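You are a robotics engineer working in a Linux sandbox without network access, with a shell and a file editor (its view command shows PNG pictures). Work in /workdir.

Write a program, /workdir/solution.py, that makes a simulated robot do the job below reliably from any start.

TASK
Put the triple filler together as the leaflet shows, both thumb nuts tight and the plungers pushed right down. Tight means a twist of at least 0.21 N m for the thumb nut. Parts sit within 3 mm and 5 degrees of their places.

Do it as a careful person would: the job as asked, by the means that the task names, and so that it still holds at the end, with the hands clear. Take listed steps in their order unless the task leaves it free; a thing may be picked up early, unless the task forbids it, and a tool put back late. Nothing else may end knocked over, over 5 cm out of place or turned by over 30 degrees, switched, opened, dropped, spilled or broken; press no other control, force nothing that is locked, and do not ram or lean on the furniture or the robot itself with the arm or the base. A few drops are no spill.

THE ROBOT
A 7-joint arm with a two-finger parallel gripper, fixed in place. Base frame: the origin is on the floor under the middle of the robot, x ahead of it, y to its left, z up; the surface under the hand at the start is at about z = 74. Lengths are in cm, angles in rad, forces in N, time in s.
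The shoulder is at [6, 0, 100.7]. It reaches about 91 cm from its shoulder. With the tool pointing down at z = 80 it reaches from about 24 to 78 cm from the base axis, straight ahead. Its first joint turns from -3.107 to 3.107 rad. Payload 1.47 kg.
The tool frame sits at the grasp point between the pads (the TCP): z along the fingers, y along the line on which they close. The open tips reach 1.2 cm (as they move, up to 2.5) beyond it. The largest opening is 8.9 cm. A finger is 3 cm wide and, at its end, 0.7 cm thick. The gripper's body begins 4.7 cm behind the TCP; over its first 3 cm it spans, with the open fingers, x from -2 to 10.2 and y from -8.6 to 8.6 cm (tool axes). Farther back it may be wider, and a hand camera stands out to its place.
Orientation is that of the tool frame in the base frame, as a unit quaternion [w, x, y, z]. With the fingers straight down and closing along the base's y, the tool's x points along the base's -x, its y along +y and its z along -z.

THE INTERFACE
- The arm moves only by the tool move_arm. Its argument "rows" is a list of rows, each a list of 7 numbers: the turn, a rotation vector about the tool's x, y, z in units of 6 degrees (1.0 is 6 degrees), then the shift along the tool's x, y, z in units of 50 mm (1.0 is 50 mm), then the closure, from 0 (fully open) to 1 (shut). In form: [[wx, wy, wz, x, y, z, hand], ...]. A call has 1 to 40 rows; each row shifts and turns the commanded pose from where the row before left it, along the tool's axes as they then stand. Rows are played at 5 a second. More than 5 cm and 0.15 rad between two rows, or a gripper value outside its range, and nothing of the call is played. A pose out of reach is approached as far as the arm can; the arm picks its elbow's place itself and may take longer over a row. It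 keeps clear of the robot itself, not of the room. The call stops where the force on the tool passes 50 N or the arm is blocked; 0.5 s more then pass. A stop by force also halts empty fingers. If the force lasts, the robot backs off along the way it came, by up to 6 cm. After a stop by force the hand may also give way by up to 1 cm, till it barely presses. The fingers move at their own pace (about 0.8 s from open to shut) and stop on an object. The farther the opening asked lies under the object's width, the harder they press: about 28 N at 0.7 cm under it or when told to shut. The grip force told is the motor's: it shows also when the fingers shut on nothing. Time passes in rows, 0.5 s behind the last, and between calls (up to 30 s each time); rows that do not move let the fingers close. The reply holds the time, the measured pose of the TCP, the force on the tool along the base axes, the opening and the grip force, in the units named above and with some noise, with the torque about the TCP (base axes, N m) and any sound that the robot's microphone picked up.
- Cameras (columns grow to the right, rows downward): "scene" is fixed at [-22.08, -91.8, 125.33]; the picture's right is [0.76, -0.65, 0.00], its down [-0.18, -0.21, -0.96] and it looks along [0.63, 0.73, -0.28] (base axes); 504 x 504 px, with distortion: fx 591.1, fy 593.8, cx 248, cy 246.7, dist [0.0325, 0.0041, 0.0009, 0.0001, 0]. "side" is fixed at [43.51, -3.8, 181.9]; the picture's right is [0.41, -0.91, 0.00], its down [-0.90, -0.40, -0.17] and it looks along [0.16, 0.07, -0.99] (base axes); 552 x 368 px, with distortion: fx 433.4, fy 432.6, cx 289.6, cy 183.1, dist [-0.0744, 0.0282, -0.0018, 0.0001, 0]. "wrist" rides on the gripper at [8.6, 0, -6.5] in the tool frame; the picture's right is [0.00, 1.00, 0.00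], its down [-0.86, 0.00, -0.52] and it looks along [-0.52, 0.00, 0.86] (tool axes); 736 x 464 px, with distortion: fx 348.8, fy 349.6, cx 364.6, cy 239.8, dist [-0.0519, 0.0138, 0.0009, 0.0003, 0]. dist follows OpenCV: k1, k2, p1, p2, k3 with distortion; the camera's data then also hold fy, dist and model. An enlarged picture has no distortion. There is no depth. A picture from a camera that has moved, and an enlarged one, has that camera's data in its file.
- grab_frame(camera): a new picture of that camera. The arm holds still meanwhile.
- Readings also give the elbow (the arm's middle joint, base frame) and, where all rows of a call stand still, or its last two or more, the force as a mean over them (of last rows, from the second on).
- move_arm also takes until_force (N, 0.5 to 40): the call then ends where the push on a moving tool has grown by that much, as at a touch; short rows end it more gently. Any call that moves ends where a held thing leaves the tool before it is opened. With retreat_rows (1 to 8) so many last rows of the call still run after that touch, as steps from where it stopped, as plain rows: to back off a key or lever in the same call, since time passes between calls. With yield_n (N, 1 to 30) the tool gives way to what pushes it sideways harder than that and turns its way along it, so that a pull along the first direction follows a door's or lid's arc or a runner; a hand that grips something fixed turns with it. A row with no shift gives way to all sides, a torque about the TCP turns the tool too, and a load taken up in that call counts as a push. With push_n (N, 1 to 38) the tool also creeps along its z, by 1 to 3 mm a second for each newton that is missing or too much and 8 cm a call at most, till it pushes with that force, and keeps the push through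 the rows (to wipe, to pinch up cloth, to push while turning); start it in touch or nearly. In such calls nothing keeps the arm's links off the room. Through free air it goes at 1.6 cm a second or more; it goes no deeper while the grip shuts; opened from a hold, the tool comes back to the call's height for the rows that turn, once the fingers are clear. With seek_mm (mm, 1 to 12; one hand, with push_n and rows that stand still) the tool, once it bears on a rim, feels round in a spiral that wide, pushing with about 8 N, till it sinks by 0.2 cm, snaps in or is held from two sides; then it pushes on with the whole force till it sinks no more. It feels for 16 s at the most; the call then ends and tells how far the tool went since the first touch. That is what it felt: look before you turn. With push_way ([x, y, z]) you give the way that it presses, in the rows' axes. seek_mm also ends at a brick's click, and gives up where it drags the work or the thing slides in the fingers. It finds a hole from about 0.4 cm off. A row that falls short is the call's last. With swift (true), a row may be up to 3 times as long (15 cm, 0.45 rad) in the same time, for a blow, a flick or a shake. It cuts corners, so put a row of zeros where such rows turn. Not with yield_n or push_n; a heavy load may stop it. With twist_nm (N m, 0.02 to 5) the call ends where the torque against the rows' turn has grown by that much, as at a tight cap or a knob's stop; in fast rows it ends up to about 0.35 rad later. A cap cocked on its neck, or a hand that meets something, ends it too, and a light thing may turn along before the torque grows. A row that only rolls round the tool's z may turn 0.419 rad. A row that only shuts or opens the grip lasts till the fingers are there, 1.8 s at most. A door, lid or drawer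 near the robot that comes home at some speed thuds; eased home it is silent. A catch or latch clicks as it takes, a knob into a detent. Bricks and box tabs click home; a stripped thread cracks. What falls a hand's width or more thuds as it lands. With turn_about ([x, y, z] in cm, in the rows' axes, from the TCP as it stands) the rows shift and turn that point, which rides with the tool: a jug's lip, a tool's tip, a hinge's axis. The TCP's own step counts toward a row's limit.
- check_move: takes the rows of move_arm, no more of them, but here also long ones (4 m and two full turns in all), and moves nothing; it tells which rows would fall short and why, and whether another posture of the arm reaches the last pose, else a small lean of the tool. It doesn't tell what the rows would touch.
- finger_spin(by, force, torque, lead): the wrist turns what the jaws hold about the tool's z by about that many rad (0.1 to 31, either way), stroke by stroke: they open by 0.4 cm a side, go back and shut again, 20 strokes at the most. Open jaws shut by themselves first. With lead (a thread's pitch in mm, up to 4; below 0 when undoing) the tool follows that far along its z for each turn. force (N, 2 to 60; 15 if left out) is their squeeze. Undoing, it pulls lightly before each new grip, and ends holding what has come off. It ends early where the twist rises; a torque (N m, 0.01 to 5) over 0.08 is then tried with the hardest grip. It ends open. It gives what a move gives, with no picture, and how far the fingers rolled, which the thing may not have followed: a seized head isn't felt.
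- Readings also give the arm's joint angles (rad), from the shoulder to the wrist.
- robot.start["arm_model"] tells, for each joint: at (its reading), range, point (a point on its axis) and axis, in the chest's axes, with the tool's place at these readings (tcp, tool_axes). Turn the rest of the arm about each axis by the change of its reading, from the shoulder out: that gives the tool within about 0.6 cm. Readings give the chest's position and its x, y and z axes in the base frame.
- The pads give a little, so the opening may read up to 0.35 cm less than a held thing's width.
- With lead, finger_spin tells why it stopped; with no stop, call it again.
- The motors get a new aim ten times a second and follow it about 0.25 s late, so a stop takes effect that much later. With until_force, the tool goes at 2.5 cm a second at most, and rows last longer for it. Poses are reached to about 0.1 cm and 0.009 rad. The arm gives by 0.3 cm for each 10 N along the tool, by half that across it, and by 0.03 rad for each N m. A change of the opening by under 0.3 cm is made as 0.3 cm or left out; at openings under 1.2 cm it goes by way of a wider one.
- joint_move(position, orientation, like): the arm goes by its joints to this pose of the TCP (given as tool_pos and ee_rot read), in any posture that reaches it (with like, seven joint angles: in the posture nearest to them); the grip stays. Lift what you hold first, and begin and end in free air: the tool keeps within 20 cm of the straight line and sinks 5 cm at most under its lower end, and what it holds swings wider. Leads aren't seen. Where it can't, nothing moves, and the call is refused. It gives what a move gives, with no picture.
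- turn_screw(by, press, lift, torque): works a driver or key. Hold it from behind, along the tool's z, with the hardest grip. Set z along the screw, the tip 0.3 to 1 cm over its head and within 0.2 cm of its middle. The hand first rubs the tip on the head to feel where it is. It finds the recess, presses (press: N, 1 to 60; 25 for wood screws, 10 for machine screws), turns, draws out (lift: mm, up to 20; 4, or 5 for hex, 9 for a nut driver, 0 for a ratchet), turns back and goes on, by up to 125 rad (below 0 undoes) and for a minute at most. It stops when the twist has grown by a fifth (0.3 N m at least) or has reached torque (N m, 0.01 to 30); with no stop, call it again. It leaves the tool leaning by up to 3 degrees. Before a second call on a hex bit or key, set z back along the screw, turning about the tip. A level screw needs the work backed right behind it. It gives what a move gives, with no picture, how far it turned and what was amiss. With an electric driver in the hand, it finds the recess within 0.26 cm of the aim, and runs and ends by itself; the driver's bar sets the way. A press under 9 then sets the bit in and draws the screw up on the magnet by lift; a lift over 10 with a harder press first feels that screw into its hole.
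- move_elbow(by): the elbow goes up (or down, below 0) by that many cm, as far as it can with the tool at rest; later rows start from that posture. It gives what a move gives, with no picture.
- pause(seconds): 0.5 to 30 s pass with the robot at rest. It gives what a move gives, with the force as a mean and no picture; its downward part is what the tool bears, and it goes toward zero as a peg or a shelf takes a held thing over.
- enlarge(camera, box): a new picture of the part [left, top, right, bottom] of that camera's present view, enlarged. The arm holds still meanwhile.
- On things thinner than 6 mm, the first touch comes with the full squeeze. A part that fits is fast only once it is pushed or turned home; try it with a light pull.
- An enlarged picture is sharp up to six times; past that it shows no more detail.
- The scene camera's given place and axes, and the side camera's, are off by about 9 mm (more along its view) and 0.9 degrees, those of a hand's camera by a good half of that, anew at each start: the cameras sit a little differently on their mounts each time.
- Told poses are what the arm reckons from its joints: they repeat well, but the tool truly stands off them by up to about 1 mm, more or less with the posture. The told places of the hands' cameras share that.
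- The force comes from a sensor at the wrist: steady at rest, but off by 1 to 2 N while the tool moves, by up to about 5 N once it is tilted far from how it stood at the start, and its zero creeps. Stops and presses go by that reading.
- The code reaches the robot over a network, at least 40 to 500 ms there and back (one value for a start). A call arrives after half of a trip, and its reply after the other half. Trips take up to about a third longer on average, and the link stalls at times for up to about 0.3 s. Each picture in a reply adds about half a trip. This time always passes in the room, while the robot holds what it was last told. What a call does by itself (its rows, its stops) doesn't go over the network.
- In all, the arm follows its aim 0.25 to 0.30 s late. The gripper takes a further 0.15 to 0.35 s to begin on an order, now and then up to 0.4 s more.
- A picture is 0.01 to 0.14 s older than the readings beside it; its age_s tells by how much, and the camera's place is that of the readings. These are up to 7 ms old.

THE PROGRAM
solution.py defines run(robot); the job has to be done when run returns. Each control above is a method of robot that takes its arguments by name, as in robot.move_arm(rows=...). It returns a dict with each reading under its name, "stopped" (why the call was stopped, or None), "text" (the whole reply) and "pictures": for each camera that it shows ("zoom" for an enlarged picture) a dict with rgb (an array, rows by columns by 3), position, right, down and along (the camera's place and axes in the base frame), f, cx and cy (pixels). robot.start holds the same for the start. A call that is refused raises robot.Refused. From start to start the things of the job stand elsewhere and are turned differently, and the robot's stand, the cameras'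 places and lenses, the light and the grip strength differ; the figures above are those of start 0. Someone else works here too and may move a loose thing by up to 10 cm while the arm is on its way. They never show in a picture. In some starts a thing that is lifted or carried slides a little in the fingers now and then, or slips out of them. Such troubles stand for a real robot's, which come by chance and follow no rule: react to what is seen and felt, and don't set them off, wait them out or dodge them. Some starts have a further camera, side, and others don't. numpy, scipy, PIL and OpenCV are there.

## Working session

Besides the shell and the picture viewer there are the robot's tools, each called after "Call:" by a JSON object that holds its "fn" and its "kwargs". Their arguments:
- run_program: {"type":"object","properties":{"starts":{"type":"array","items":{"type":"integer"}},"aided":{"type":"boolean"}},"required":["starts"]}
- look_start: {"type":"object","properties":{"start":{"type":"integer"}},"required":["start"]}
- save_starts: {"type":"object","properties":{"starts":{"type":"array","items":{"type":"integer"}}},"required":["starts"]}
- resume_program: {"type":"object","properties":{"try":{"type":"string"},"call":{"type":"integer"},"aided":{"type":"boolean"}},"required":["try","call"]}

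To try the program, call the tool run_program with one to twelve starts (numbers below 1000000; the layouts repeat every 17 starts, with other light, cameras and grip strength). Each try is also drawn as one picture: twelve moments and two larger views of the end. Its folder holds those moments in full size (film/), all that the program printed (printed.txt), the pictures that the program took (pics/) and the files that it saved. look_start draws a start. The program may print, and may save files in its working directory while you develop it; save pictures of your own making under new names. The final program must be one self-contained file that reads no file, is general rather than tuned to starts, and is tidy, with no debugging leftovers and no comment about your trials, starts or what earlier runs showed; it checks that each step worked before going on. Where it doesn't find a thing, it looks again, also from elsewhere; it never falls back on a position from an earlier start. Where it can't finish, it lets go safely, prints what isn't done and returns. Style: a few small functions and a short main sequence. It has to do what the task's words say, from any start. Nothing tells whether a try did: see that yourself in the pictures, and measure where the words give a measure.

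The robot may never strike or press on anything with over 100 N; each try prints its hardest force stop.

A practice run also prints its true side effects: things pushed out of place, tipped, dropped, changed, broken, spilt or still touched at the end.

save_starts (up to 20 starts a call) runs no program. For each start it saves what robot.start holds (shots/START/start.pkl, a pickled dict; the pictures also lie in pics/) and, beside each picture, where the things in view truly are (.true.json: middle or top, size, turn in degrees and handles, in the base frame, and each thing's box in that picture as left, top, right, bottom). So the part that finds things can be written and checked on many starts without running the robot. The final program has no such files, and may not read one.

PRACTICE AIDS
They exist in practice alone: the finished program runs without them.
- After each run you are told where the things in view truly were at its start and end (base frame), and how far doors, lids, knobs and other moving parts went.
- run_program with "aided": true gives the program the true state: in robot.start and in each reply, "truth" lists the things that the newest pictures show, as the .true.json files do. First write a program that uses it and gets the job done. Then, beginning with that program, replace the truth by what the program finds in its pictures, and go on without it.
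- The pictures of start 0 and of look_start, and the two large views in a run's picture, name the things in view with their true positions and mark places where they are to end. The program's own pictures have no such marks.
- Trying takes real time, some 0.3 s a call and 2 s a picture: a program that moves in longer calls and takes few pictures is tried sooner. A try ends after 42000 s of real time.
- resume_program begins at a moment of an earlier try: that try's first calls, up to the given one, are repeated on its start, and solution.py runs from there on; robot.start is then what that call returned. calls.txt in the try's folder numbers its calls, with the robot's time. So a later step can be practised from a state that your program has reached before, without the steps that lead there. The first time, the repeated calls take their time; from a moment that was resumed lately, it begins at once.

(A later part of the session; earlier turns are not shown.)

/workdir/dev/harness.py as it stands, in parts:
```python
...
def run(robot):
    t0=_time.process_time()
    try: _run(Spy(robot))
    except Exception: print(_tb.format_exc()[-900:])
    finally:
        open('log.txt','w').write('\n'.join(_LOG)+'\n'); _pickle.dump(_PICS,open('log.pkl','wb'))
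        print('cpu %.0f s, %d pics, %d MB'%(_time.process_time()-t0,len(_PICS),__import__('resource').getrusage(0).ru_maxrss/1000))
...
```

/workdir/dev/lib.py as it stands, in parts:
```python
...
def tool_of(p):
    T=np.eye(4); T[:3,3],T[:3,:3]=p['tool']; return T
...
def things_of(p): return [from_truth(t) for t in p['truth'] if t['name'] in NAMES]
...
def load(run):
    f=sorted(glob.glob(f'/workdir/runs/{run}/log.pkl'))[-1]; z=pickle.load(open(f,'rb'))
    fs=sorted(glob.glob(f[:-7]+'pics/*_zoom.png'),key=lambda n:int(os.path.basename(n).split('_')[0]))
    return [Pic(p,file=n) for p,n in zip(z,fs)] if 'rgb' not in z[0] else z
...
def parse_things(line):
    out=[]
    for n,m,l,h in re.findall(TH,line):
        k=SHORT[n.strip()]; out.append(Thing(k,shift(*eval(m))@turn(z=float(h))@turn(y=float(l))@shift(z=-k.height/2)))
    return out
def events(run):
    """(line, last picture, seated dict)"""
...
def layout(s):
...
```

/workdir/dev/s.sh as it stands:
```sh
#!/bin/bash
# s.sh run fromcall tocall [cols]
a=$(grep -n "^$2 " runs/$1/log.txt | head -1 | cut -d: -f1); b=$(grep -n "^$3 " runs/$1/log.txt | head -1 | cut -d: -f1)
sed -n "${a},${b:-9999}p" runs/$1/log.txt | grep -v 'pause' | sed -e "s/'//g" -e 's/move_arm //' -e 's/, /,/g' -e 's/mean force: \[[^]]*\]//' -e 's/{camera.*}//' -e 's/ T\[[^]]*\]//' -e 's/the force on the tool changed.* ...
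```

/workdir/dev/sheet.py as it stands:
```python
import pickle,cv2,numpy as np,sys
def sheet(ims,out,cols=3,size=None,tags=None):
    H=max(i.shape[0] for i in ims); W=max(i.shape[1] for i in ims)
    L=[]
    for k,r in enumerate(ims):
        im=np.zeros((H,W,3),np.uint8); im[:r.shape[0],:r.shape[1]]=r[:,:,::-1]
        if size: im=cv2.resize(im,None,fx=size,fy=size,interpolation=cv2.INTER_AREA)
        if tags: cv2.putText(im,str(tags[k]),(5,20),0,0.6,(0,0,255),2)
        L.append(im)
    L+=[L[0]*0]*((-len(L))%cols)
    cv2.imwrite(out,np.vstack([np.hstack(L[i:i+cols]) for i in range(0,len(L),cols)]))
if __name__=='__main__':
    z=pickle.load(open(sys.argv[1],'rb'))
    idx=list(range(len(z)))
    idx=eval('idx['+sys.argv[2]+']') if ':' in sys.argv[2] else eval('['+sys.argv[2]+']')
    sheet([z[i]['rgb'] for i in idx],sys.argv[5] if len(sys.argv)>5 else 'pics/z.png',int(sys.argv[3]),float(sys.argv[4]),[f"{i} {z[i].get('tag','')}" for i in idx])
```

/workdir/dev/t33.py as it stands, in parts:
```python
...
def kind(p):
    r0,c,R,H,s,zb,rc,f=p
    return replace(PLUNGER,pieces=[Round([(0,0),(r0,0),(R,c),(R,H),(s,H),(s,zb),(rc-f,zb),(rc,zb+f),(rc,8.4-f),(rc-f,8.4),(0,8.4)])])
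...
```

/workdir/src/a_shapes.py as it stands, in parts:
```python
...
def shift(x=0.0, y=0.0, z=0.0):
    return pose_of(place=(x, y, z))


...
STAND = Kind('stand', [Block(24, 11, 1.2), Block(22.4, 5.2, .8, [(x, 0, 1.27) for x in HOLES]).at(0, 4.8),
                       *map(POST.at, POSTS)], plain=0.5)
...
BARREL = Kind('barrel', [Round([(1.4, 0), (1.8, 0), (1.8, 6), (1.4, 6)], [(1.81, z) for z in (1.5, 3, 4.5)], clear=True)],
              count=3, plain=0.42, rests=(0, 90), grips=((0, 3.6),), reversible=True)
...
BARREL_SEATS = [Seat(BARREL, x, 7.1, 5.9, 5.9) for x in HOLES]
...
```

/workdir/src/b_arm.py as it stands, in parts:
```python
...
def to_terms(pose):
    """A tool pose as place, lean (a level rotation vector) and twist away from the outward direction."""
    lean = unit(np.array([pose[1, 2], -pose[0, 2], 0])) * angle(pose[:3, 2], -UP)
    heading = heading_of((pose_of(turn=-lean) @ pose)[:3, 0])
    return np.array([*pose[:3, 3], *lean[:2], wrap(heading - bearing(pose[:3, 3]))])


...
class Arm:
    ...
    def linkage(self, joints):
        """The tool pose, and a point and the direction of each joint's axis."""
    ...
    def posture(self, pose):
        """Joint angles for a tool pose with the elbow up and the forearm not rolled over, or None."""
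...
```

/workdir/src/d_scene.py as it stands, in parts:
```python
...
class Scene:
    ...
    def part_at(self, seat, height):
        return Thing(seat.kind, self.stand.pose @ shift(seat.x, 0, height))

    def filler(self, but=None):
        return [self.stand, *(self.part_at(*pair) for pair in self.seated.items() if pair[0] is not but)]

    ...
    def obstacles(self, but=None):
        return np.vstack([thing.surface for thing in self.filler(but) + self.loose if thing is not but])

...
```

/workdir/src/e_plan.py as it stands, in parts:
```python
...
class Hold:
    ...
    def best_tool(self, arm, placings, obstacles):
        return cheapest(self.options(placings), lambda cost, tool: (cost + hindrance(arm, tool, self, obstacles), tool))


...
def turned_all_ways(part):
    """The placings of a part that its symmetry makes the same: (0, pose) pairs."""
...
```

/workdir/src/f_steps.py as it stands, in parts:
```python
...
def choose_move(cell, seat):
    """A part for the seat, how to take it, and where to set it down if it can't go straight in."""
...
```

```bash
cd /workdir; for s in 38 43 44; do echo == $s; grep -n 'passed its limit\|touched something\|injected drop in\|REFUSED' runs/026_start$s/log.txt | grep -v '# !!! .*stopped' | cut -c1-110; done
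```

```text
== 38
56:50 move_arm {'rows': 33, 'until_force': 6.0} t102.3 p[71.59, 16.27, 83.77] F[-0.2, -0.1, 0.0] T[0.02, -0.03
206:169 move_arm {'rows': 29, 'until_force': 6.0} t366.3 p[46.37, -4.32, 88.39] F[-0.1, 0.1, -0.1] T[0.02, -0.
262:# !!! insert the hand touched something on its way 
359:# !!! insert the hand touched something on its way 
426:# !!! insert the hand touched something on its way 
513:407 move_arm {'rows': 7} t993.4 p[62.2, 9.51, 83.58] F[-8.4, -1.5, 8.3] T[0.04, -0.47, -0.09] w3.51 g25.0 
== 43
84:72 move_arm {'rows': 40, 'until_force': 6.0} t160.2 p[58.35, 11.09, 87.16] F[-0.2, -0.3, -0.1] T[0.04, -0.0
208:170 move_arm {'rows': 30, 'until_force': 6.0} t373.9 p[50.8, -23.7, 92.07] F[-0.2, -0.4, -0.3] T[0.05, -0.
276:223 move_arm {'rows': 40, 'until_force': 6.0} t479.7 p[66.45, -22.12, 92.0] F[-0.1, 0.0, -0.2] T[-0.01, -0
346:278 move_arm {'rows': 7} t633.1 p[57.31, -8.93, 82.29] F[-0.4, 2.0, 4.3] T[-0.01, 0.2, 0.09] w3.53 g23.1 s
408:327 move_arm {'rows': 7} t757.5 p[56.96, -9.21, 82.33] F[-0.9, 2.5, 4.4] T[-0.13, 0.17, -0.06] w3.53 g23.0
542:434 move_arm {'rows': 32, 'until_force': 6.0} t1011.5 p[55.8, -4.85, 92.19] F[-0.2, 0.1, -0.3] T[-0.02, -0
583:466 move_arm {'rows': 40, 'until_force': 6.0} t1070.0 p[68.68, 0.06, 84.0] F[-0.3, 0.1, -0.7] T[-0.04, -0.
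644:512 joint_move {} REFUSED it found no way there; nothing moved
649:517 move_arm {'rows': 35, 'until_force': 6.0} t1205.1 p[56.34, 20.01, 89.93] F[0.9, -0.1, -1.0] T[-0.08, 0
792:# !!! insert the hand touched something on its way 
== 44
56:50 move_arm {'rows': 30, 'until_force': 6.0} t114.1 p[66.14, 2.06, 87.18] F[-0.1, -0.1, -0.3] T[0.01, -0.02
241:193 move_arm {'rows': 40, 'until_force': 6.0} t476.0 p[53.52, -11.08, 92.09] F[0.0, -0.6, -0.7] T[0.11, 0.
308:245 move_arm {'rows': 4} t635.2 p[51.39, -5.39, 82.5] F[-3.7, 0.1, 4.8] T[0.15, 0.0, -0.01] w3.52 g27.9 st
369:# !!! insert the hand touched something on its way 
415:328 move_arm {'rows': 32, 'until_force': 6.0} t885.4 p[52.6, -17.77, 91.4] F[0.0, -0.8, -1.1] T[0.14, 0.0,
```

```bash
cd /workdir && dev/s.sh 026_start38 200 222 210; echo ...;  dev/s.sh 026_start38 396 412 210; echo; dev/s.sh 026_start43 262 281 210
```

```text
201 {18,uf6.0} t446.6 p[55.42,9.5,87.19] F[0.0,-0.1,-0.2] w3.59 g25.5 
203 enlarge  pic68
# find_stand    -> 0.90 stand[54.59,8.85,81.05] l0.0 h4.4 fits 0.90 0.64 0.63 0.49 0.63
205 enlarge  pic69
# as_held barrel[54.52,8.85,85.32] l179.9 h-25.8 [55.4,9.5,87.2,-22.7,32.8,23.4]  -> 1.24 barrel[54.52,8.85,85.32] l179.9 h-25.8 fits 0.59 1.25 0.65 0.59 0.71
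206 {1,uf6.0} t452.4 p[55.41,9.5,87.17] F[0.1,0.0,-0.3] w3.59 g25.9 
207 {22,uf5} t454.6 p[55.51,9.48,84.83] F[-0.1,0.0,0.6] w3.59 g26.3 stopped in row 8: touch
208 {8,push_n: 8} t456.8 p[55.56,9.49,84.83] F[-2.1,-0.4,6.4] w3.59 g26.0 
209 {8,push_n: 8,seek_mm: 2.5} t473.6 p[55.58,9.7,84.82] F[-2.5,0.4,8.5] w3.59 g26.4  | the tool went since the first touch: [0.02,0.21,0.0]
210 {7} t475.7 p[55.97,9.86,82.88] F[-19.0,-2.1,42.5] w3.65 g26.4 
211 {8,uf6.0} t477.4 p[55.87,9.84,82.86] F[-0.5,0.7,2.3] w3.59 g26.2 stopped in row 2: touch
# !!! insert the hand touched something on its way 
212 {11,uf12} t480.4 p[55.88,9.8,88.86] F[0.1,0.1,-0.4] w3.59 g26.2 
# >>> set_down  
213 {36,uf6.0} t500.3 p[53.98,-23.85,79.96] F[0.4,0.0,-0.1] w3.59 g26.1 
214 {1} t501.1 p[54.06,-23.88,80.03] F[0.1,-0.1,-0.1] w3.59 g25.6 
215 {6,uf3} t502.9 p[54.01,-23.9,77.79] F[0.1,0.0,0.0] w3.59 g25.3 
216 {1} t504.1 p[54.01,-23.9,77.81] F[0.0,0.2,0.2] w5.11 g0.1 
217 {7} t506.1 p[53.99,-23.89,81.83] F[0.0,0.1,0.1] w5.11 g0.1 
218 {13} t509.5 p[52.23,-22.95,100.98] F[0.1,0.1,0.3] w5.07 g0.0 
221 enlarge  pic70
...
397 enlarge  pic130
# find_stand    -> 0.80 stand[54.6,8.86,81.05] l0.0 h4.1 fits 0.80 0.80 0.64 0.80 0.64
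399 enlarge  pic131
# as_held barrel[54.56,8.89,98.98] l179.5 h140.7 [54.6,8.9,101.0,0.1,0.2,0.2]  -> 0.61 barrel[52.9,8.61,100.2] l171.4 h11.6 fits 0.56 0.59 0.61 0.59 0.56
400 {21,uf6.0} t968.1 p[61.4,9.32,85.81] F[0.4,0.1,0.3] w3.51 g25.6 
402 enlarge  pic132
# as_held barrel[59.6,9.18,85.3] l179.9 h-75.1 [61.4,9.3,85.8,-0.8,8.8,-5.3]  -> 0.58 barrel[59.6,9.18,85.3] l179.9 h-75.1 fits 0.48 0.41 0.59 0.49 0.53
403 {1,uf6.0} t970.4 p[61.41,9.3,85.84] F[0.1,0.2,0.3] w3.51 g25.2 
404 {22,uf5} t972.5 p[61.46,9.35,83.84] F[-0.2,0.2,1.0] w3.51 g26.0 stopped in row 8: touch
405 {8,push_n: 12} t974.7 p[61.58,9.35,83.79] F[-5.8,-0.7,11.6] w3.51 g25.7 
406 {8,push_n: 12,seek_mm: 3.5} t991.5 p[61.74,9.47,83.82] F[1.6,1.2,7.8] w3.51 g26.0  | the tool went since the first touch: [0.18,0.11,0.03]
407 {7} t993.4 p[62.2,9.51,83.58] F[-8.4,-1.5,8.3] w3.51 g25.0 stops so far: 1,the hardest at 61 N | stopped in row 7: the force on the tool passed its limit at 61 N (the readings are from after the stop); the 
# !!! insert stopped in row 7: the force on the tool passed its limit at 61 N (the readings are from after the stop) 
408 {11,uf12} t996.4 p[62.36,9.6,89.47] F[0.3,0.1,-0.1] w3.51 g24.9 stops so far: 1,the hardest at 61 N
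# >>> set_down  
409 {30,uf6.0} t1013.0 p[60.8,-12.41,78.67] F[0.4,0.1,0.1] w3.51 g25.7 stops so far: 1,the hardest at 61 N
410 {6,uf3} t1015.0 p[60.87,-12.43,76.73] F[0.1,0.1,1.1] w3.51 g26.3 stops so far: 1,the hardest at 61 N | stopped in row 6: touch
411 {1} t1016.5 p[60.87,-12.43,76.73] F[0.4,0.1,0.3] w5.04 g0.1  | stops so far: 1,the hardest at 61 N
412 {7} t1018.5 p[60.77,-12.42,80.71] F[0.6,-0.1,0.3] w5.04 g0.0 stops so far: 1,the hardest at 61 N

262 {8,push_n: 8} t567.8 p[57.15,-9.1,83.91] F[1.9,2.8,7.8] w3.61 g22.9 
263 {8,push_n: 8,seek_mm: 2.5} t584.8 p[57.23,-9.0,83.9] F[3.0,1.0,5.3] w3.56 g23.1  | the tool went since the first touch: [0.08,0.06,-0.03]
264 {7} t586.9 p[57.43,-8.9,82.31] F[-6.8,4.3,47.0] w3.53 g22.9 
265 {11,uf6.0} t594.3 p[56.69,-9.17,83.83] F[1.5,0.8,0.2] w3.53 g22.9 
266 {3} t595.6 p[57.07,-9.24,86.36] F[1.4,1.0,0.3] w3.53 g22.7 
268 enlarge  pic89
# find_stand    -> 0.89 stand[56.62,-14.87,81.05] l0.0 h103.9 fits 0.89 0.85 0.85 0.85 0.64
270 enlarge  pic90
# as_held barrel[55.51,-10.05,85.33] l179.8 h157.6 [57.1,-9.2,86.3,-23.6,44.2,39.4]  -> 1.45 barrel[55.2,-10.22,86.96] l179.4 h132.7 fits 0.79 1.42 0.81 0.74 0.77
271 {9,uf6.0} t607.1 p[57.31,-8.99,84.65] F[1.5,1.0,-0.2] w3.53 g22.6 
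273 enlarge  pic91
# as_held barrel[55.44,-9.99,85.29] l179.6 h41.0 [57.3,-9.0,84.7,-23.7,43.6,38.9]  -> 1.43 barrel[55.44,-9.99,85.29] l179.6 h41.0 fits 0.77 0.77 1.08 0.78 0.71
274 {1,uf6.0} t609.6 p[57.31,-8.97,84.63] F[1.6,1.0,0.1] w3.53 g23.1 
275 {22,uf5} t612.1 p[57.35,-9.01,82.31] F[1.1,1.1,0.6] w3.53 g23.0 stopped in row 9: touch
276 {8,push_n: 12} t614.4 p[57.36,-9.0,82.3] F[-2.0,2.1,11.4] w3.53 g23.3 
277 {8,push_n: 12,seek_mm: 3.5} t631.3 p[57.24,-8.9,82.33] F[7.3,-7.5,7.8] w3.53 g23.2  | the tool went since the first touch: [-0.11,0.07,0.03]
278 {7} t633.1 p[57.31,-8.93,82.29] F[-0.4,2.0,4.3] w3.53 g23.1 stops so far: 1,the hardest at 62 N | stopped in row 6: the force on the tool passed its limit at 62 N (the readings are from after the stop); the
# !!! insert stopped in row 6: the force on the tool passed its limit at 62 N (the readings are from after the stop) 
279 {11,uf12} t636.2 p[57.33,-8.92,88.24] F[1.3,1.3,-0.4] w3.53 g22.9 stops so far: 1,the hardest at 62 N
# >>> set_down  
280 {9} t639.0 p[54.28,-8.35,100.86] F[1.3,1.4,-0.8] w3.53 g23.3 stops so far: 1,the hardest at 62 N
```

```bash
cd /workdir && grep -n 'REFUSED' runs/026_start37/log.txt | head -3; n=$(grep 'REFUSED' runs/026_start37/log.txt | head -1 | cut -d' ' -f1); dev/s.sh 026_start37 $((n-28)) $((n+1)) 260 | head -40; echo; dev/s.sh 026_start43 484 520 260
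```

```text
408:320 joint_move {} REFUSED it found no way there; nothing moved
412:321 joint_move {} REFUSED it found no way there; nothing moved
416:322 joint_move {} REFUSED it found no way there; nothing moved
294 enlarge  pic109
# find_stand   -> 0.88 stand[63.09,2.72,81.05] l0.0 h88.1 fits 0.88 0.88 0.82 0.87 0.79
# check_seat  seat(barrel 5)  ->  None foot 5.90 off 0.02 lean 0.6 fits 0.37
# check_seat  seat(barrel 0)  ->  None foot 5.89 off 0.09 lean 0.9 fits 0.38
# check_seat  seat(barrel -5)  ->  5.9 foot 5.91 off 0.10 lean 0.1 fits 1.03
# check_seat  seat(nozzle 5)  ->  3.0 foot 3.01 off 0.02 lean 0.2 fits 0.91
# check_seat  seat(nozzle 0)  ->  3.0 foot 2.99 off 0.06 lean 0.3 fits 0.80
# take_stock   ->  flet 93,-2,0.1 l29 q0.87; nger 69,26,0.5 l0 q1.14;  nut 80,5,0.0 l0 q1.11; nger 52,33,0.0 l0 q1.10;  nut 77,-4,0.0 l0 q1.09; nger 69,20,0.5 l0 q1.07; rack 65,26,0.0 l0 q1.02; late 65,-25,1.6 l0 q1.02; rrel 49,-32,0.0 l0 q0.96; rest 65,-25,0.
# >>> pick  barrel[47.85,20.79,75.8] l90.0 h113.3 hold(c2.0 l60) [47.3,22.1,77.3,-27.6,-11.9,85.1]
310 {1} t624.3 p[49.26,-25.98,109.67] F[0.5,-0.3,0.4] w4.28 g0.0 
311 {29} t630.9 p[47.28,22.06,94.9] F[-0.4,1.0,0.4] w4.28 g0.0 
312 {5,uf6.0} t637.0 p[47.26,22.14,81.57] F[-0.2,0.1,0.6] w4.28 g0.0 
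314 enlarge  pic121
# look_again  barrel[47.85,20.79,75.8] l90.0 h113.3 -> barrel[47.89,20.79,75.8] l90.0 h112.7 fits 1.14 1.15 1.14 1.15
315 {1} t639.6 p[47.26,22.13,81.58] F[0.1,0.1,0.7] w4.28 g0.0 
316 {11,uf6.0} t642.6 p[47.28,22.19,77.19] F[-0.2,0.6,0.4] w4.28 g0.1 
317 {1} t644.7 p[47.28,22.19,77.21] F[-0.2,0.6,0.7] w3.61 g28.2 
319 enlarge  pic122
# >>> insert  seat(barrel 0)
320 {16} t650.2 p[47.21,22.22,101.04] F[-0.2,0.2,0.0] w3.61 g27.9 
321 {11,uf12} t653.5 p[47.27,22.27,107.0] F[-0.3,0.4,0.2] w3.61 g27.7 

484 enlarge  pic161
# find_stand   -> 0.95 stand[56.68,-14.8,81.05] l0.0 h103.8 fits 0.95
# check_seat  seat(lunger 5)  ->  None foot 10.65 off 0.10 lean 0.5 fits 0.51
# check_seat  seat(lunger 0)  ->  None foot 10.77 off 0.08 lean 0.6 fits 0.33
# check_seat  seat(lunger -5)  ->  None foot 10.33 off 0.18 lean 0.0 fits 0.38
# check_seat  seat(mb nut 9.85)  ->  None foot 12.56 off 0.01 lean 0.0 fits 0.21
# check_seat  seat(mb nut -9.85)  ->  13.265928528195772 foot 13.27 off 0.12 lean 0.3 fits 1.08
# take_stock   ->  flet 91,-15,0.1 l29 q1.07; nger 75,13,0.6 l0 q1.12; nger 73,7,0.6 l0 q1.09; nger 66,29,0.0 l0 q1.05; rack 72,14,0.0 l0 q1.00; rest 68,-42,0.0 l0 q0.97;  nut 70,3,1.5 l180 q0.95 LACKS 
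# >>> pick  mb nut[70.0,3.31,74.75] l180.0 h-2.9 hold(c3.4 l180) [69.7,2.5,77.0,0.0,-0.0,-110.1]
486 {1} t1101.6 p[49.21,26.04,109.7] F[-0.1,0.0,-0.7] w4.17 g0.1  | stops so far: 2,the hardest at 62 N
487 {36} t1109.5 p[69.8,2.56,95.02] F[-0.1,0.3,-0.4] w4.17 g0.2 stops so far: 2,the hardest at 62 N
488 {5,uf6.0} t1116.0 p[69.75,2.5,80.43] F[-0.4,-0.2,-0.1] w4.17 g0.1 stops so far: 2,the hardest at 62 N
490 enlarge  pic163
# look_again  mb nut[70.0,3.31,74.75] l180.0 h-2.9 -> mb nut[70.0,3.39,74.75] l180.0 h-2.5 fits 1.20 1.22 1.20 1.21
491 {1} t1118.6 p[69.78,2.59,80.43] F[-0.4,0.2,0.0] w4.17 g0.1 stops so far: 2,the hardest at 62 N
492 {9,uf6.0} t1121.1 p[69.75,2.61,76.91] F[-0.1,0.2,-0.2] w4.17 g0.0 stops so far: 2,the hardest at 62 N
493 {1} t1123.2 p[69.74,2.58,76.93] F[-0.1,0.2,-0.6] w2.77 g23.0  | stops so far: 2,the hardest at 62 N
495 enlarge  pic164
# >>> set_down  
496 {33,uf6.0} t1141.8 p[56.79,18.25,78.16] F[-0.5,0.0,-0.5] w2.77 g23.0 stops so far: 2,the hardest at 62 N
497 {6,uf3} t1143.6 p[56.78,18.27,76.95] F[0.1,-0.1,0.1] w2.77 g22.7 stops so far: 2,the hardest at 62 N | stopped in row 5: touch
498 {1} t1144.9 p[56.78,18.27,76.95] F[0.0,0.0,-0.3] w4.2 g0.0  | stops so far: 2,the hardest at 62 N
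499 {7} t1147.0 p[56.8,18.32,80.97] F[0.1,0.4,-0.5] w4.2 g0.1 stops so far: 2,the hardest at 62 N
# >>> pick  mb nut[55.97,17.94,74.76] l179.7 h-125.0 hold(c3.4 l120) [55.0,17.6,76.8,21.3,-55.8,1.3]
500 {1} t1152.9 p[56.79,18.32,80.94] F[0.1,0.4,-0.8] w4.17 g0.1  | stops so far: 2,the hardest at 62 N
501 {14} t1156.4 p[56.71,18.28,101.03] F[0.0,0.1,-0.4] w4.17 g0.0 stops so far: 2,the hardest at 62 N
503 {13} t1162.5 p[54.96,17.59,94.99] F[-0.2,0.9,-0.2] w4.17 g0.0 stops so far: 2,the hardest at 62 N
504 {5,uf6.0} t1169.1 p[54.98,17.64,80.26] F[-0.1,0.5,-0.1] w4.17 g0.1 stops so far: 2,the hardest at 62 N
506 enlarge  pic165
# look_again  mb nut[55.97,17.94,74.76] l179.7 h-125.0 -> mb nut[55.95,18.0,74.76] l179.7 h-124.9 fits 1.09 1.09 1.09 1.09
507 {1} t1171.6 p[54.99,17.64,80.41] F[0.0,0.4,-0.3] w4.17 g0.0 stops so far: 2,the hardest at 62 N
508 {9,uf6.0} t1174.1 p[54.97,17.65,76.79] F[-0.3,0.5,-0.7] w4.17 g0.0 stops so far: 2,the hardest at 62 N
509 {1} t1176.2 p[54.99,17.63,76.82] F[-0.1,0.4,-0.4] w2.77 g23.2  | stops so far: 2,the hardest at 62 N
511 enlarge  pic166
# >>> set_down  
512 {17} t1181.9 p[55.01,17.4,101.09] F[-0.1,0.3,-0.9] w2.77 g23.3 stops so far: 2,the hardest at 62 N
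513 {11,uf12} t1185.2 p[54.99,17.5,107.09] F[-0.1,0.6,-1.1] w2.77 g22.4 stops so far: 2,the hardest at 62 N
# >>> set_down  
517 {35,uf6.0} t1205.1 p[56.34,20.01,89.93] F[0.9,-0.1,-1.0] w0.0 g18.9  | heard: thud,thud,thud | stops so far: 2,the hardest at 62 N | injected drop in row 31
# !!! set_down injected drop 
518 {8} t1207.5 p[56.35,20.04,100.97] F[0.8,-0.3,-1.3] w0.0 g18.7 stops so far: 2,the hardest at 62 N
```

```bash
cd /workdir/dev && export OMP_NUM_THREADS=1 OPENBLAS_NUM_THREADS=1 && cat >> lib.py <<'E'
def state(run,call):
    """scene (true things, as of the last pictures before that call) and arm"""
    s=int(run.split('start')[1]); sc,arm=layout(s%17); z=load(run); S={}
    for line,z,pic,seated in events(run):
        if pic is not None and z[pic]['n']>call: break
        S=seated
        if line.startswith('# find_stand'): sc.stand=parse_things(line.split('->')[1])[0]
    sc.seated=S; zs=[p for p in z if p['n']<=call]; th=[]
    for p in zs[::-1][:16]:
        for t in things_of(p):
            if t.kind is not STAND and not any(o.kind is t.kind and norm(o.middle-t.middle)<1.5 for o in th+sc.filler()) and sum(o.kind is t.kind for o in th+sc.filler())<t.kind.count: th.append(t)
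    sc.loose=th; arm.joints=np.array(zs[-1]['read']['joint angles']); arm.pose=arm.aim=tool_of(zs[-1])
    return sc,arm,zs
E
cat > t40.py <<'E'
from lib import *
sc,arm,zs=state('026_start37',319)
print(arm.joints,to_terms(arm.pose))
part=parse_things('barrel[47.89, 20.79, 75.8] l90.0 h112.7')[0]
sc.loose=[t for t in sc.loose if t.kind is not BARREL]+[part]
cell=types.SimpleNamespace(scene=sc,arm=arm); seat=BARREL_SEATS[1]
p,hold,tool,_=choose_move(cell,seat); print(to_terms(tool),arm.posture(tool))
c,goal=hold.best_tool(arm,turned_all_ways(sc.part_at(seat,seat.let_go)),sc.obstacles(but=part)); print(c,to_terms(goal),arm.posture(goal))
for h in (101,107):
  a=arm.posture(shift(z=h-tool[2,3])@tool); b=arm.posture(shift(z=h-goal[2,3])@goal); print(a,b)
  for j in np.linspace(a,b,7): print(to_terms(arm.linkage(j)[0]))
E
python3 t40.py; grep -h -A1 'joint_move' ../runs/026_start43/calls.txt | sed -n 1,3p; grep -c REFUSED ../runs/026_*/log.txt; grep  REFUSED ../runs/026_start37/log.txt | head -20; ../dev/s.sh 2>/dev/null; cd ..; dev/s.sh 026_start37 321 352 120 | grep -v '#' | head -40
```

```text
[-1.58 -0.68  2.23  2.13  0.04  0.74 -1.28] [ 47.28  22.19  77.21 -27.73 -11.44  84.2 ]
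[ 47.33  22.12  77.25 -27.68 -11.58  84.55] [ 0.71  0.44 -0.03  2.1  -0.65  0.88 -0.79]
6.892836203364357 [ 61.86   3.49  84.34 -31.71 -50.94 -35.47] [ 0.49  0.67 -0.    2.14  1.25 -0.91 -0.36]
[ 0.74  0.08 -0.01  1.87 -0.5   1.4  -1.1 ] [ 0.25 -0.04 -0.02  2.26 -1.52  0.66  1.96]
[ 47.29  22.11 101.02 -27.64 -11.6   84.56]
[ 52.01  18.   101.49 -30.77 -19.78  63.26]
[ 55.81  14.18 102.1  -33.44 -27.54  42.34]
[ 58.67  10.8  102.55 -35.17 -34.79  21.96]
[ 60.62   7.91 102.63 -35.55 -41.32   2.23]
[ 61.67   5.49 102.14 -34.37 -46.83 -16.85]
[ 61.81   3.49 100.98 -31.64 -50.91 -35.41]
[ 0.75  0.06 -0.01  1.73 -0.49  1.55 -1.17] [ 0.24 -0.12 -0.01  2.2  -1.35  0.68  1.75]
[ 47.28  22.1  107.01 -27.66 -11.58  84.57]
[ 51.96  18.11 107.37 -30.13 -19.4   63.08]
[ 55.73  14.29 107.89 -32.51 -26.92  42.1 ]
[ 58.59  10.83 108.33 -34.26 -34.04  21.72]
[ 60.55   7.86 108.45 -34.9  -40.6    2.02]
[ 61.64   5.42 108.05 -34.09 -46.36 -17.  ]
[ 61.86   3.49 107.   -31.71 -50.94 -35.47]
2 5.0 s joint_move
3 6.2 s pause
--
../runs/026_start34/log.txt:0
../runs/026_start35/log.txt:0
../runs/026_start37/log.txt:13
../runs/026_start38/log.txt:0
../runs/026_start40/log.txt:0
../runs/026_start41/log.txt:0
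../runs/026_start43/log.txt:1
../runs/026_start44/log.txt:0
../runs/026_start46/log.txt:0
../runs/026_start49/log.txt:0
320 joint_move {} REFUSED it found no way there; nothing moved
321 joint_move {} REFUSED it found no way there; nothing moved
322 joint_move {} REFUSED it found no way there; nothing moved
323 joint_move {} REFUSED it found no way there; nothing moved
324 joint_move {} REFUSED it found no way there; nothing moved
325 joint_move {} REFUSED it found no way there; nothing moved
326 joint_move {} REFUSED it found no way there; nothing moved
327 joint_move {} REFUSED it found no way there; nothing moved
328 joint_move {} REFUSED it found no way there; nothing moved
329 joint_move {} REFUSED it found no way there; nothing moved
330 joint_move {} REFUSED it found no way there; nothing moved
331 joint_move {} REFUSED it found no way there; nothing moved
332 joint_move {} REFUSED it found no way there; nothing moved
321 {11,uf12} t653.5 p[47.27,22.27,107.0] F[-0.3,0.4,0.2] w3.61 g27.7 
322 {11,uf12} t657.1 p[47.26,22.24,112.97] F[-0.1,0.2,-0.1] w3.61 g27.7 
323 {11,uf12} t660.8 p[47.23,22.27,118.89] F[-0.4,0.3,0.2] w3.61 g28.1 
324 {11,uf12} t664.4 p[47.24,22.3,124.82] F[-0.2,0.5,0.0] w3.61 g27.9 
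325 {10,uf12} t667.3 p[47.25,22.23,128.4] F[-0.1,0.6,-0.1] w3.61 g27.8 out of reach,approached as far as the arm can: ro
326 {11,uf12} t668.8 p[47.2,22.14,128.61] F[-0.1,0.2,0.2] w3.61 g27.6 out of reach,approached as far as the arm can: row
327 {11,uf12} t670.2 p[47.21,22.19,128.59] F[0.0,0.5,0.1] w3.61 g28.1 out of reach,approached as far as the arm can: row
328 {11,uf12} t671.6 p[47.14,22.03,128.71] F[-0.1,-0.3,-0.2] w3.61 g28.3 out of reach,approached as far as the arm can: 
329 {11,uf12} t673.2 p[47.15,22.08,128.67] F[0.2,0.1,-0.1] w3.61 g27.9 out of reach,approached as far as the arm can: ro
330 {11,uf12} t674.9 p[47.15,22.08,128.67] F[0.1,0.2,-0.1] w3.61 g28.1 out of reach,approached as far as the arm can: ro
331 {11,uf12} t676.5 p[47.15,22.08,128.67] F[0.1,0.1,0.0] w3.61 g27.9 out of reach,approached as far as the arm can: row
332 {11,uf12} t678.0 p[47.1,22.05,128.68] F[-0.4,0.7,0.2] w3.61 g27.7 out of reach,approached as far as the arm can: row
333 {40,uf3} t687.3 p[47.05,22.0,112.96] F[0.0,0.2,-0.1] w3.61 g28.0 
334 {40,uf3} t696.1 p[47.08,22.09,96.94] F[-0.2,0.4,-0.2] w3.61 g27.6 
335 {40,uf3} t704.8 p[46.97,22.12,81.06] F[-0.1,0.5,-0.1] w3.61 g27.7 
336 {17,uf3} t707.8 p[47.11,22.06,77.21] F[-0.9,0.6,0.9] w3.61 g27.9 stopped in row 11: touch
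337 {1} t709.1 p[47.12,22.05,77.21] F[-0.5,0.3,0.3] w4.28 g0.0 
338 {7} t711.3 p[47.12,22.04,81.23] F[-0.1,0.6,0.5] w4.28 g0.1 
339 {14} t714.8 p[47.07,22.18,101.02] F[-0.1,0.2,0.1] w4.28 g0.0 
```

```bash
cd /workdir && export OMP_NUM_THREADS=1 OPENBLAS_NUM_THREADS=1 && grep '^#' runs/026_start46/log.txt | cut -c1-150 | sed -n '38,100p' | grep -v 'as_held\|look_again'
```

```text
# find_stand   -> 1.11 stand[63.69, -5.02, 81.05] l0.0 h90.7 fits 1.11
# check_seat  seat(barrel 5)  ->  None foot 5.93 off 0.09 lean 0.7 fits 0.49
# check_seat  seat(barrel 0)  ->  None foot 5.90 off 0.05 lean 0.3 fits 0.40
# check_seat  seat(barrel -5)  ->  None foot 5.94 off 0.04 lean 0.3 fits 0.41
# check_seat  seat(nozzle 5)  ->  3.0 foot 3.00 off 0.05 lean 0.3 fits 0.94
# check_seat  seat(nozzle 0)  ->  3.0 foot 3.00 off 0.04 lean 0.1 fits 0.94
# check_seat  seat(nozzle -5)  ->  3.0 foot 3.00 off 0.02 lean 0.0 fits 0.91
# take_stock   ->  flet 92,-4,0.1 l29 q1.47;  nut 76,-4,0.0 l0 q1.16;  nut 74,-15,0.0 l0 q1.15; nger 45,25,0.0 l0 q1.14; rrel 46,-33,0.0 l0 q1.13; lat
# >>> pick  barrel[74.78, 7.35, 75.8] l90.0 h81.7 hold(c0.0 l60) [74.6, 6.0, 77.0, 29.7, -4.3, 76.7]
# >>> insert  seat(barrel -5)
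# find_stand    -> 1.30 stand[63.66, -4.97, 81.05] l0.0 h90.6 fits 1.30
# !!! insert the hand touched something on its way 
# >>> set_down  
# find_stand   -> 0.99 stand[63.7, -5.02, 81.05] l0.0 h90.7 fits 0.99
# check_seat  seat(barrel 5)  ->  None foot 5.90 off 0.07 lean 0.6 fits 0.49
# check_seat  seat(barrel 0)  ->  None foot 5.70 off 0.11 lean 1.1 fits 0.39
# check_seat  seat(barrel -5)  ->  None foot 5.92 off 0.08 lean 0.4 fits 0.15
# check_seat  seat(nozzle 5)  ->  3.0 foot 2.98 off 0.04 lean 0.1 fits 0.96
# check_seat  seat(nozzle 0)  ->  3.0 foot 2.99 off 0.03 lean 0.4 fits 0.92
# check_seat  seat(nozzle -5)  ->  None foot 3.66 off 0.38 lean 0.1 fits 0.15
# take_stock   ->  flet 92,-4,0.1 l29 q1.47; nger 54,14,-0.1 l0 q1.17;  nut 74,-15,0.0 l0 q1.15;  nut 76,-4,0.0 l0 q1.14; rrel 46,-33,0.0 l0 q1.13; ng
# find_stand   -> 1.17 stand[63.7, -5.03, 81.05] l0.0 h90.7 fits 1.17
# check_seat  seat(barrel 5)  ->  None foot 5.89 off 0.18 lean 0.2 fits 0.27
# check_seat  seat(barrel 0)  ->  None foot 5.83 off 0.14 lean 0.1 fits 0.32
# check_seat  seat(nozzle 5)  ->  3.0 foot 3.01 off 0.05 lean 0.2 fits 0.99
# check_seat  seat(nozzle 0)  ->  3.0 foot 3.00 off 0.04 lean 0.3 fits 1.03
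# check_seat  seat(nozzle -5)  ->  None foot 2.70 off 0.18 lean 0.0 fits 0.07
# take_stock   ->  flet 92,-4,0.1 l29 q1.47;  nut 74,-15,0.0 l0 q1.15;  nut 76,-4,0.0 l0 q1.14; late 71,-31,1.6 l0 q1.03; nger 44,11,-0.1 l0 q1.15; ng
# find_stand   -> 1.14 stand[63.69, -5.03, 81.05] l0.0 h90.7 fits 1.14
# check_seat  seat(barrel 5)  ->  None foot 5.92 off 0.06 lean 0.1 fits 0.41
# check_seat  seat(barrel 0)  ->  None foot 5.93 off 0.06 lean 0.4 fits 0.48
# check_seat  seat(nozzle 5)  ->  3.0 foot 3.01 off 0.04 lean 0.3 fits 1.02
# check_seat  seat(nozzle 0)  ->  3.0 foot 3.02 off 0.05 lean 0.3 fits 1.07
# check_seat  seat(nozzle -5)  ->  None foot 3.17 off 0.41 lean 0.1 fits 0.28
# take_stock   ->  flet 92,-4,0.1 l29 q1.47; nger 45,26,0.0 l0 q0.93; late 71,-31,1.6 l0 q1.15; nger 54,14,-0.1 l0 q1.14;  nut 76,-4,0.0 l0 q1.14;  nu
# find_stand   -> 1.11 stand[63.7, -5.03, 81.05] l0.0 h90.8 fits 1.11
# check_seat  seat(barrel 5)  ->  None foot 5.79 off 0.06 lean 0.5 fits 0.36
# check_seat  seat(barrel 0)  ->  None foot 5.86 off 0.10 lean 0.3 fits 0.32
# check_seat  seat(nozzle 5)  ->  3.0 foot 3.00 off 0.03 lean 0.3 fits 1.06
# check_seat  seat(nozzle 0)  ->  3.0 foot 3.01 off 0.02 lean 0.2 fits 1.11
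# check_seat  seat(nozzle -5)  ->  None foot 3.32 off 0.38 lean 0.0 fits 0.11
# take_stock   ->  flet 92,-4,0.1 l29 q1.47;  nut 76,-4,0.0 l0 q1.14;  nut 74,-15,0.0 l0 q1.12; rrel 46,-33,0.0 l0 q1.19; nger 54,14,-0.1 l0 q1.18; ng
# find_stand   -> 1.16 stand[63.71, -5.01, 81.05] l0.0 h90.6 fits 1.16
# check_seat  seat(barrel 5)  ->  None foot 5.82 off 0.09 lean 0.4 fits 0.44
# check_seat  seat(barrel 0)  ->  None foot 5.91 off 0.03 lean 0.1 fits 0.39
# check_seat  seat(nozzle 5)  ->  3.0 foot 3.01 off 0.06 lean 0.1 fits 1.07
# check_seat  seat(nozzle 0)  ->  3.0 foot 3.01 off 0.03 lean 0.1 fits 1.11
# check_seat  seat(nozzle -5)  ->  None foot 3.45 off 0.38 lean 0.2 fits 0.19
# take_stock   ->  flet 92,-4,0.1 l29 q1.47; rrel 46,-33,0.0 l0 q1.19; nger 44,11,-0.1 l0 q1.16; rrel 53,-42,0.0 l0 q1.07; nger 45,25,0.0 l0 q1.03; rr
# find_stand   -> 1.13 stand[63.68, -5.03, 81.05] l0.0 h90.7 fits 1.13
# check_seat  seat(barrel 5)  ->  None foot 5.91 off 0.08 lean 0.8 fits 0.48
# check_seat  seat(barrel 0)  ->  None foot 5.90 off 0.07 lean 0.8 fits 0.44
# check_seat  seat(nozzle 5)  ->  3.0 foot 3.00 off 0.05 lean 0.5 fits 0.91
# check_seat  seat(nozzle 0)  ->  3.0 foot 3.00 off 0.03 lean 0.3 fits 0.95
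# check_seat  seat(nozzle -5)  ->  None foot 3.34 off 0.49 lean 0.3 fits 0.21
# take_stock   ->  flet 92,-4,0.1 l29 q1.47;  nut 76,-4,0.0 l0 q1.15; nger 54,14,-0.1 l0 q1.15;  nut 74,-15,0.0 l0 q1.13; nger 44,11,-0.1 l0 q1.12; rr
# find_stand   -> 1.14 stand[63.69, -5.03, 81.05] l0.0 h90.7 fits 1.14
# check_seat  seat(barrel 5)  ->  None foot 6.03 off 0.18 lean 0.4 fits 0.29
# check_seat  seat(barrel 0)  ->  None foot 5.91 off 0.18 lean 0.0 fits 0.33
# check_seat  seat(nozzle 5)  ->  3.0 foot 3.00 off 0.04 lean 0.1 fits 0.97
# check_seat  seat(nozzle 0)  ->  3.0 foot 3.00 off 0.04 lean 0.3 fits 0.97
```

```bash
cd /workdir && export OMP_NUM_THREADS=1 OPENBLAS_NUM_THREADS=1 && n=$(grep -B1 'touched something' runs/026_start46/log.txt | head -1 | cut -d' ' -f1); dev/s.sh 026_start46 $((n-10)) $((n+6)) 170; grep 'take_stock' runs/026_start46/log.txt | tail -14 | tr ';' '\n' | grep 'rrel\|zzle' | grep -v '46,-33\|53,-42' | tr '\n' ';'; echo;  grep 'take_stock' runs/026_start34/log.txt | tail -13 | tr ';' '\n' | grep 'late\|rest' | tr '\n' ';'; grep -n 'injected drop in' runs/026_start34/log.txt | cut -c1-100
```

```text
182 {30,uf6.0} t418.2 p[64.25,-8.92,86.77] F[-0.5,1.0,-1.0] w3.53 g27.6 
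184 enlarge  pic63
# find_stand    -> 1.30 stand[63.66,-4.97,81.05] l0.0 h90.6 fits 1.30
186 enlarge  pic64
# as_held barrel[63.68,-10.0,85.34] l179.8 h27.6 [64.2,-8.9,86.8,-52.0,29.5,69.1]  -> 1.28 barrel[63.68,-10.0,85.34] l179.8 h27.6 fits 0.82 0.86 0.72 1.03 0.59
187 {1,uf6.0} t422.9 p[64.25,-8.92,86.77] F[-0.5,0.8,-1.1] w3.53 g27.2 
188 {22,uf5} t425.4 p[64.22,-8.99,84.31] F[-0.6,0.8,-0.3] w3.53 g28.5 stopped in row 9: touch
189 {8,push_n: 8} t427.9 p[64.27,-8.97,84.3] F[-3.3,1.9,8.6] w3.53 g28.3 
190 {8,push_n: 8,seek_mm: 2.5} t444.9 p[64.18,-9.04,84.33] F[3.9,3.0,7.6] w3.53 g28.2  | the tool went since the first touch: [-0.12,-0.04,0.02]
191 {7} t447.2 p[64.22,-9.24,82.13] F[-1.3,3.0,29.5] w3.56 g27.6 
192 {11,uf6.0} t449.2 p[64.1,-9.2,82.19] F[4.4,0.5,-1.9] w3.56 g27.6 stopped in row 3: touch
# !!! insert the hand touched something on its way 
193 {11,uf12} t452.4 p[63.91,-9.35,88.13] F[-0.7,1.1,-1.4] w3.56 g27.7 
# >>> set_down  
194 {9} t455.5 p[64.01,-9.34,100.86] F[-0.3,1.2,-1.8] w3.56 g27.9 
196 {28,uf6.0} t472.9 p[45.79,-20.36,78.22] F[0.3,0.3,-0.6] w3.56 g28.4 
197 {6,uf3} t474.9 p[45.84,-20.4,76.89] F[-0.1,0.5,-0.1] w3.56 g27.8 stopped in row 6: touch
198 {1} t476.3 p[45.84,-20.29,76.9] F[0.5,0.3,-0.1] w5.08 g0.0 
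 rrel 75,7,1.8 l90 q0.81 LACKS ; rrel 45,-20,1.8 l90 q0.90 LACKS nozzle; rrel 45,-20,1.8 l90 q0.97; rest 71,-31,0.0 l0 q1.00 LACKS nozzle; rrel 45,-20,1.8 l90 q0.78; rest 71,-31,0.0 l0 q1.00 LACKS nozzle; rrel 45,-20,1.8 l90 q0.97; rest 71,-31,0.0 l0 q1.00 LACKS nozzle; rrel 45,-20,1.8 l90 q0.97; rest 71,-31,0.0 l0 q1.00 LACKS nozzle; rrel 45,-20,1.8 l90 q0.90; zzle 72,-31,0.6 l68 q0.67 LACKS ; rrel 45,-20,1.8 l90 q0.97; rest 71,-31,0.0 l0 q1.00 LACKS nozzle; rrel 45,-20,1.8 l90 q0.78; rest 71,-31,0.0 l0 q1.00 LACKS nozzle; rrel 45,-20,1.8 l90 q0.94; rest 71,-31,0.0 l0 q1.00 LACKS nozzle; rrel 45,-20,1.8 l90 q0.94; rest 71,-31,0.0 l0 q1.00 LACKS nozzle; rrel 45,-20,1.8 l90 q0.91; zzle 72,-26,1.2 l65 q0.58 LACKS ; rrel 45,-20,1.8 l90 q0.97; zzle 49,-22,1.6 l91 q0.64 LACKS ; rrel 44,-19,1.8 l90 q0.95 LACKS ;
 late 64,-15,0.9 l7 q0.91; rest 71,-27,0.0 l0 q0.99 LACKS ; rest 71,-27,0.0 l0 q1.03; late 61,-2,0.7 l21 q0.87 LACKS ; late 61,-2,0.7 l21 q0.84; rest 71,-27,0.0 l0 q0.73 LACKS plunger; rest 71,-27,0.0 l0 q1.02; late 61,-2,0.8 l20 q0.84 LACKS ; rest 71,-27,0.0 l0 q1.02; late 61,-2,0.7 l20 q0.80 LACKS ; rest 71,-27,0.0 l0 q1.07; late 61,-2,0.7 l22 q0.87 LACKS ; rest 71,-27,0.0 l0 q1.02; late 61,-2,0.7 l21 q0.86 LACKS ; rest 71,-27,0.0 l0 q0.75; late 61,-2,0.8 l21 q0.83 LACKS plunger; rest 71,-27,0.0 l0 q1.06; late 61,-2,0.8 l21 q0.85 LACKS ; rest 71,-27,0.0 l0 q1.06; late 61,-2,0.7 l20 q0.81 LACKS ; rest 71,-27,0.0 l0 q1.06; late 61,-2,0.8 l22 q0.87 LACKS ; rest 71,-27,0.0 l0 q1.03; late 61,-2,0.7 l21 q0.87 LACKS ; rest 71,-27,0.0 l0 q1.01; late 61,-2,0.8 l21 q0.83 LACKS plunger;84:72 move_arm {'rows': 23, 'until_force': 6.0} t133.5 p[63.36, 11.09, 84.94] F[0.1, 0.7, -0.3] T[-0
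206:168 move_arm {'rows': 30, 'until_force': 6.0} t312.7 p[55.46, -12.09, 94.31] F[-0.1, 0.5, -0.3] 
303:244 move_arm {'rows': 40, 'until_force': 6.0} t460.2 p[70.08, -24.1, 79.13] F[-0.3, 0.7, 0.1] T[
343:276 move_arm {'rows': 40, 'until_force': 6.0} t520.9 p[65.67, -16.6, 81.01] F[-0.2, 0.7, -0.2] T
383:308 move_arm {'rows': 31, 'until_force': 6.0} t586.0 p[61.17, -1.09, 84.99] F[-0.2, 0.7, 0.1] T[
```

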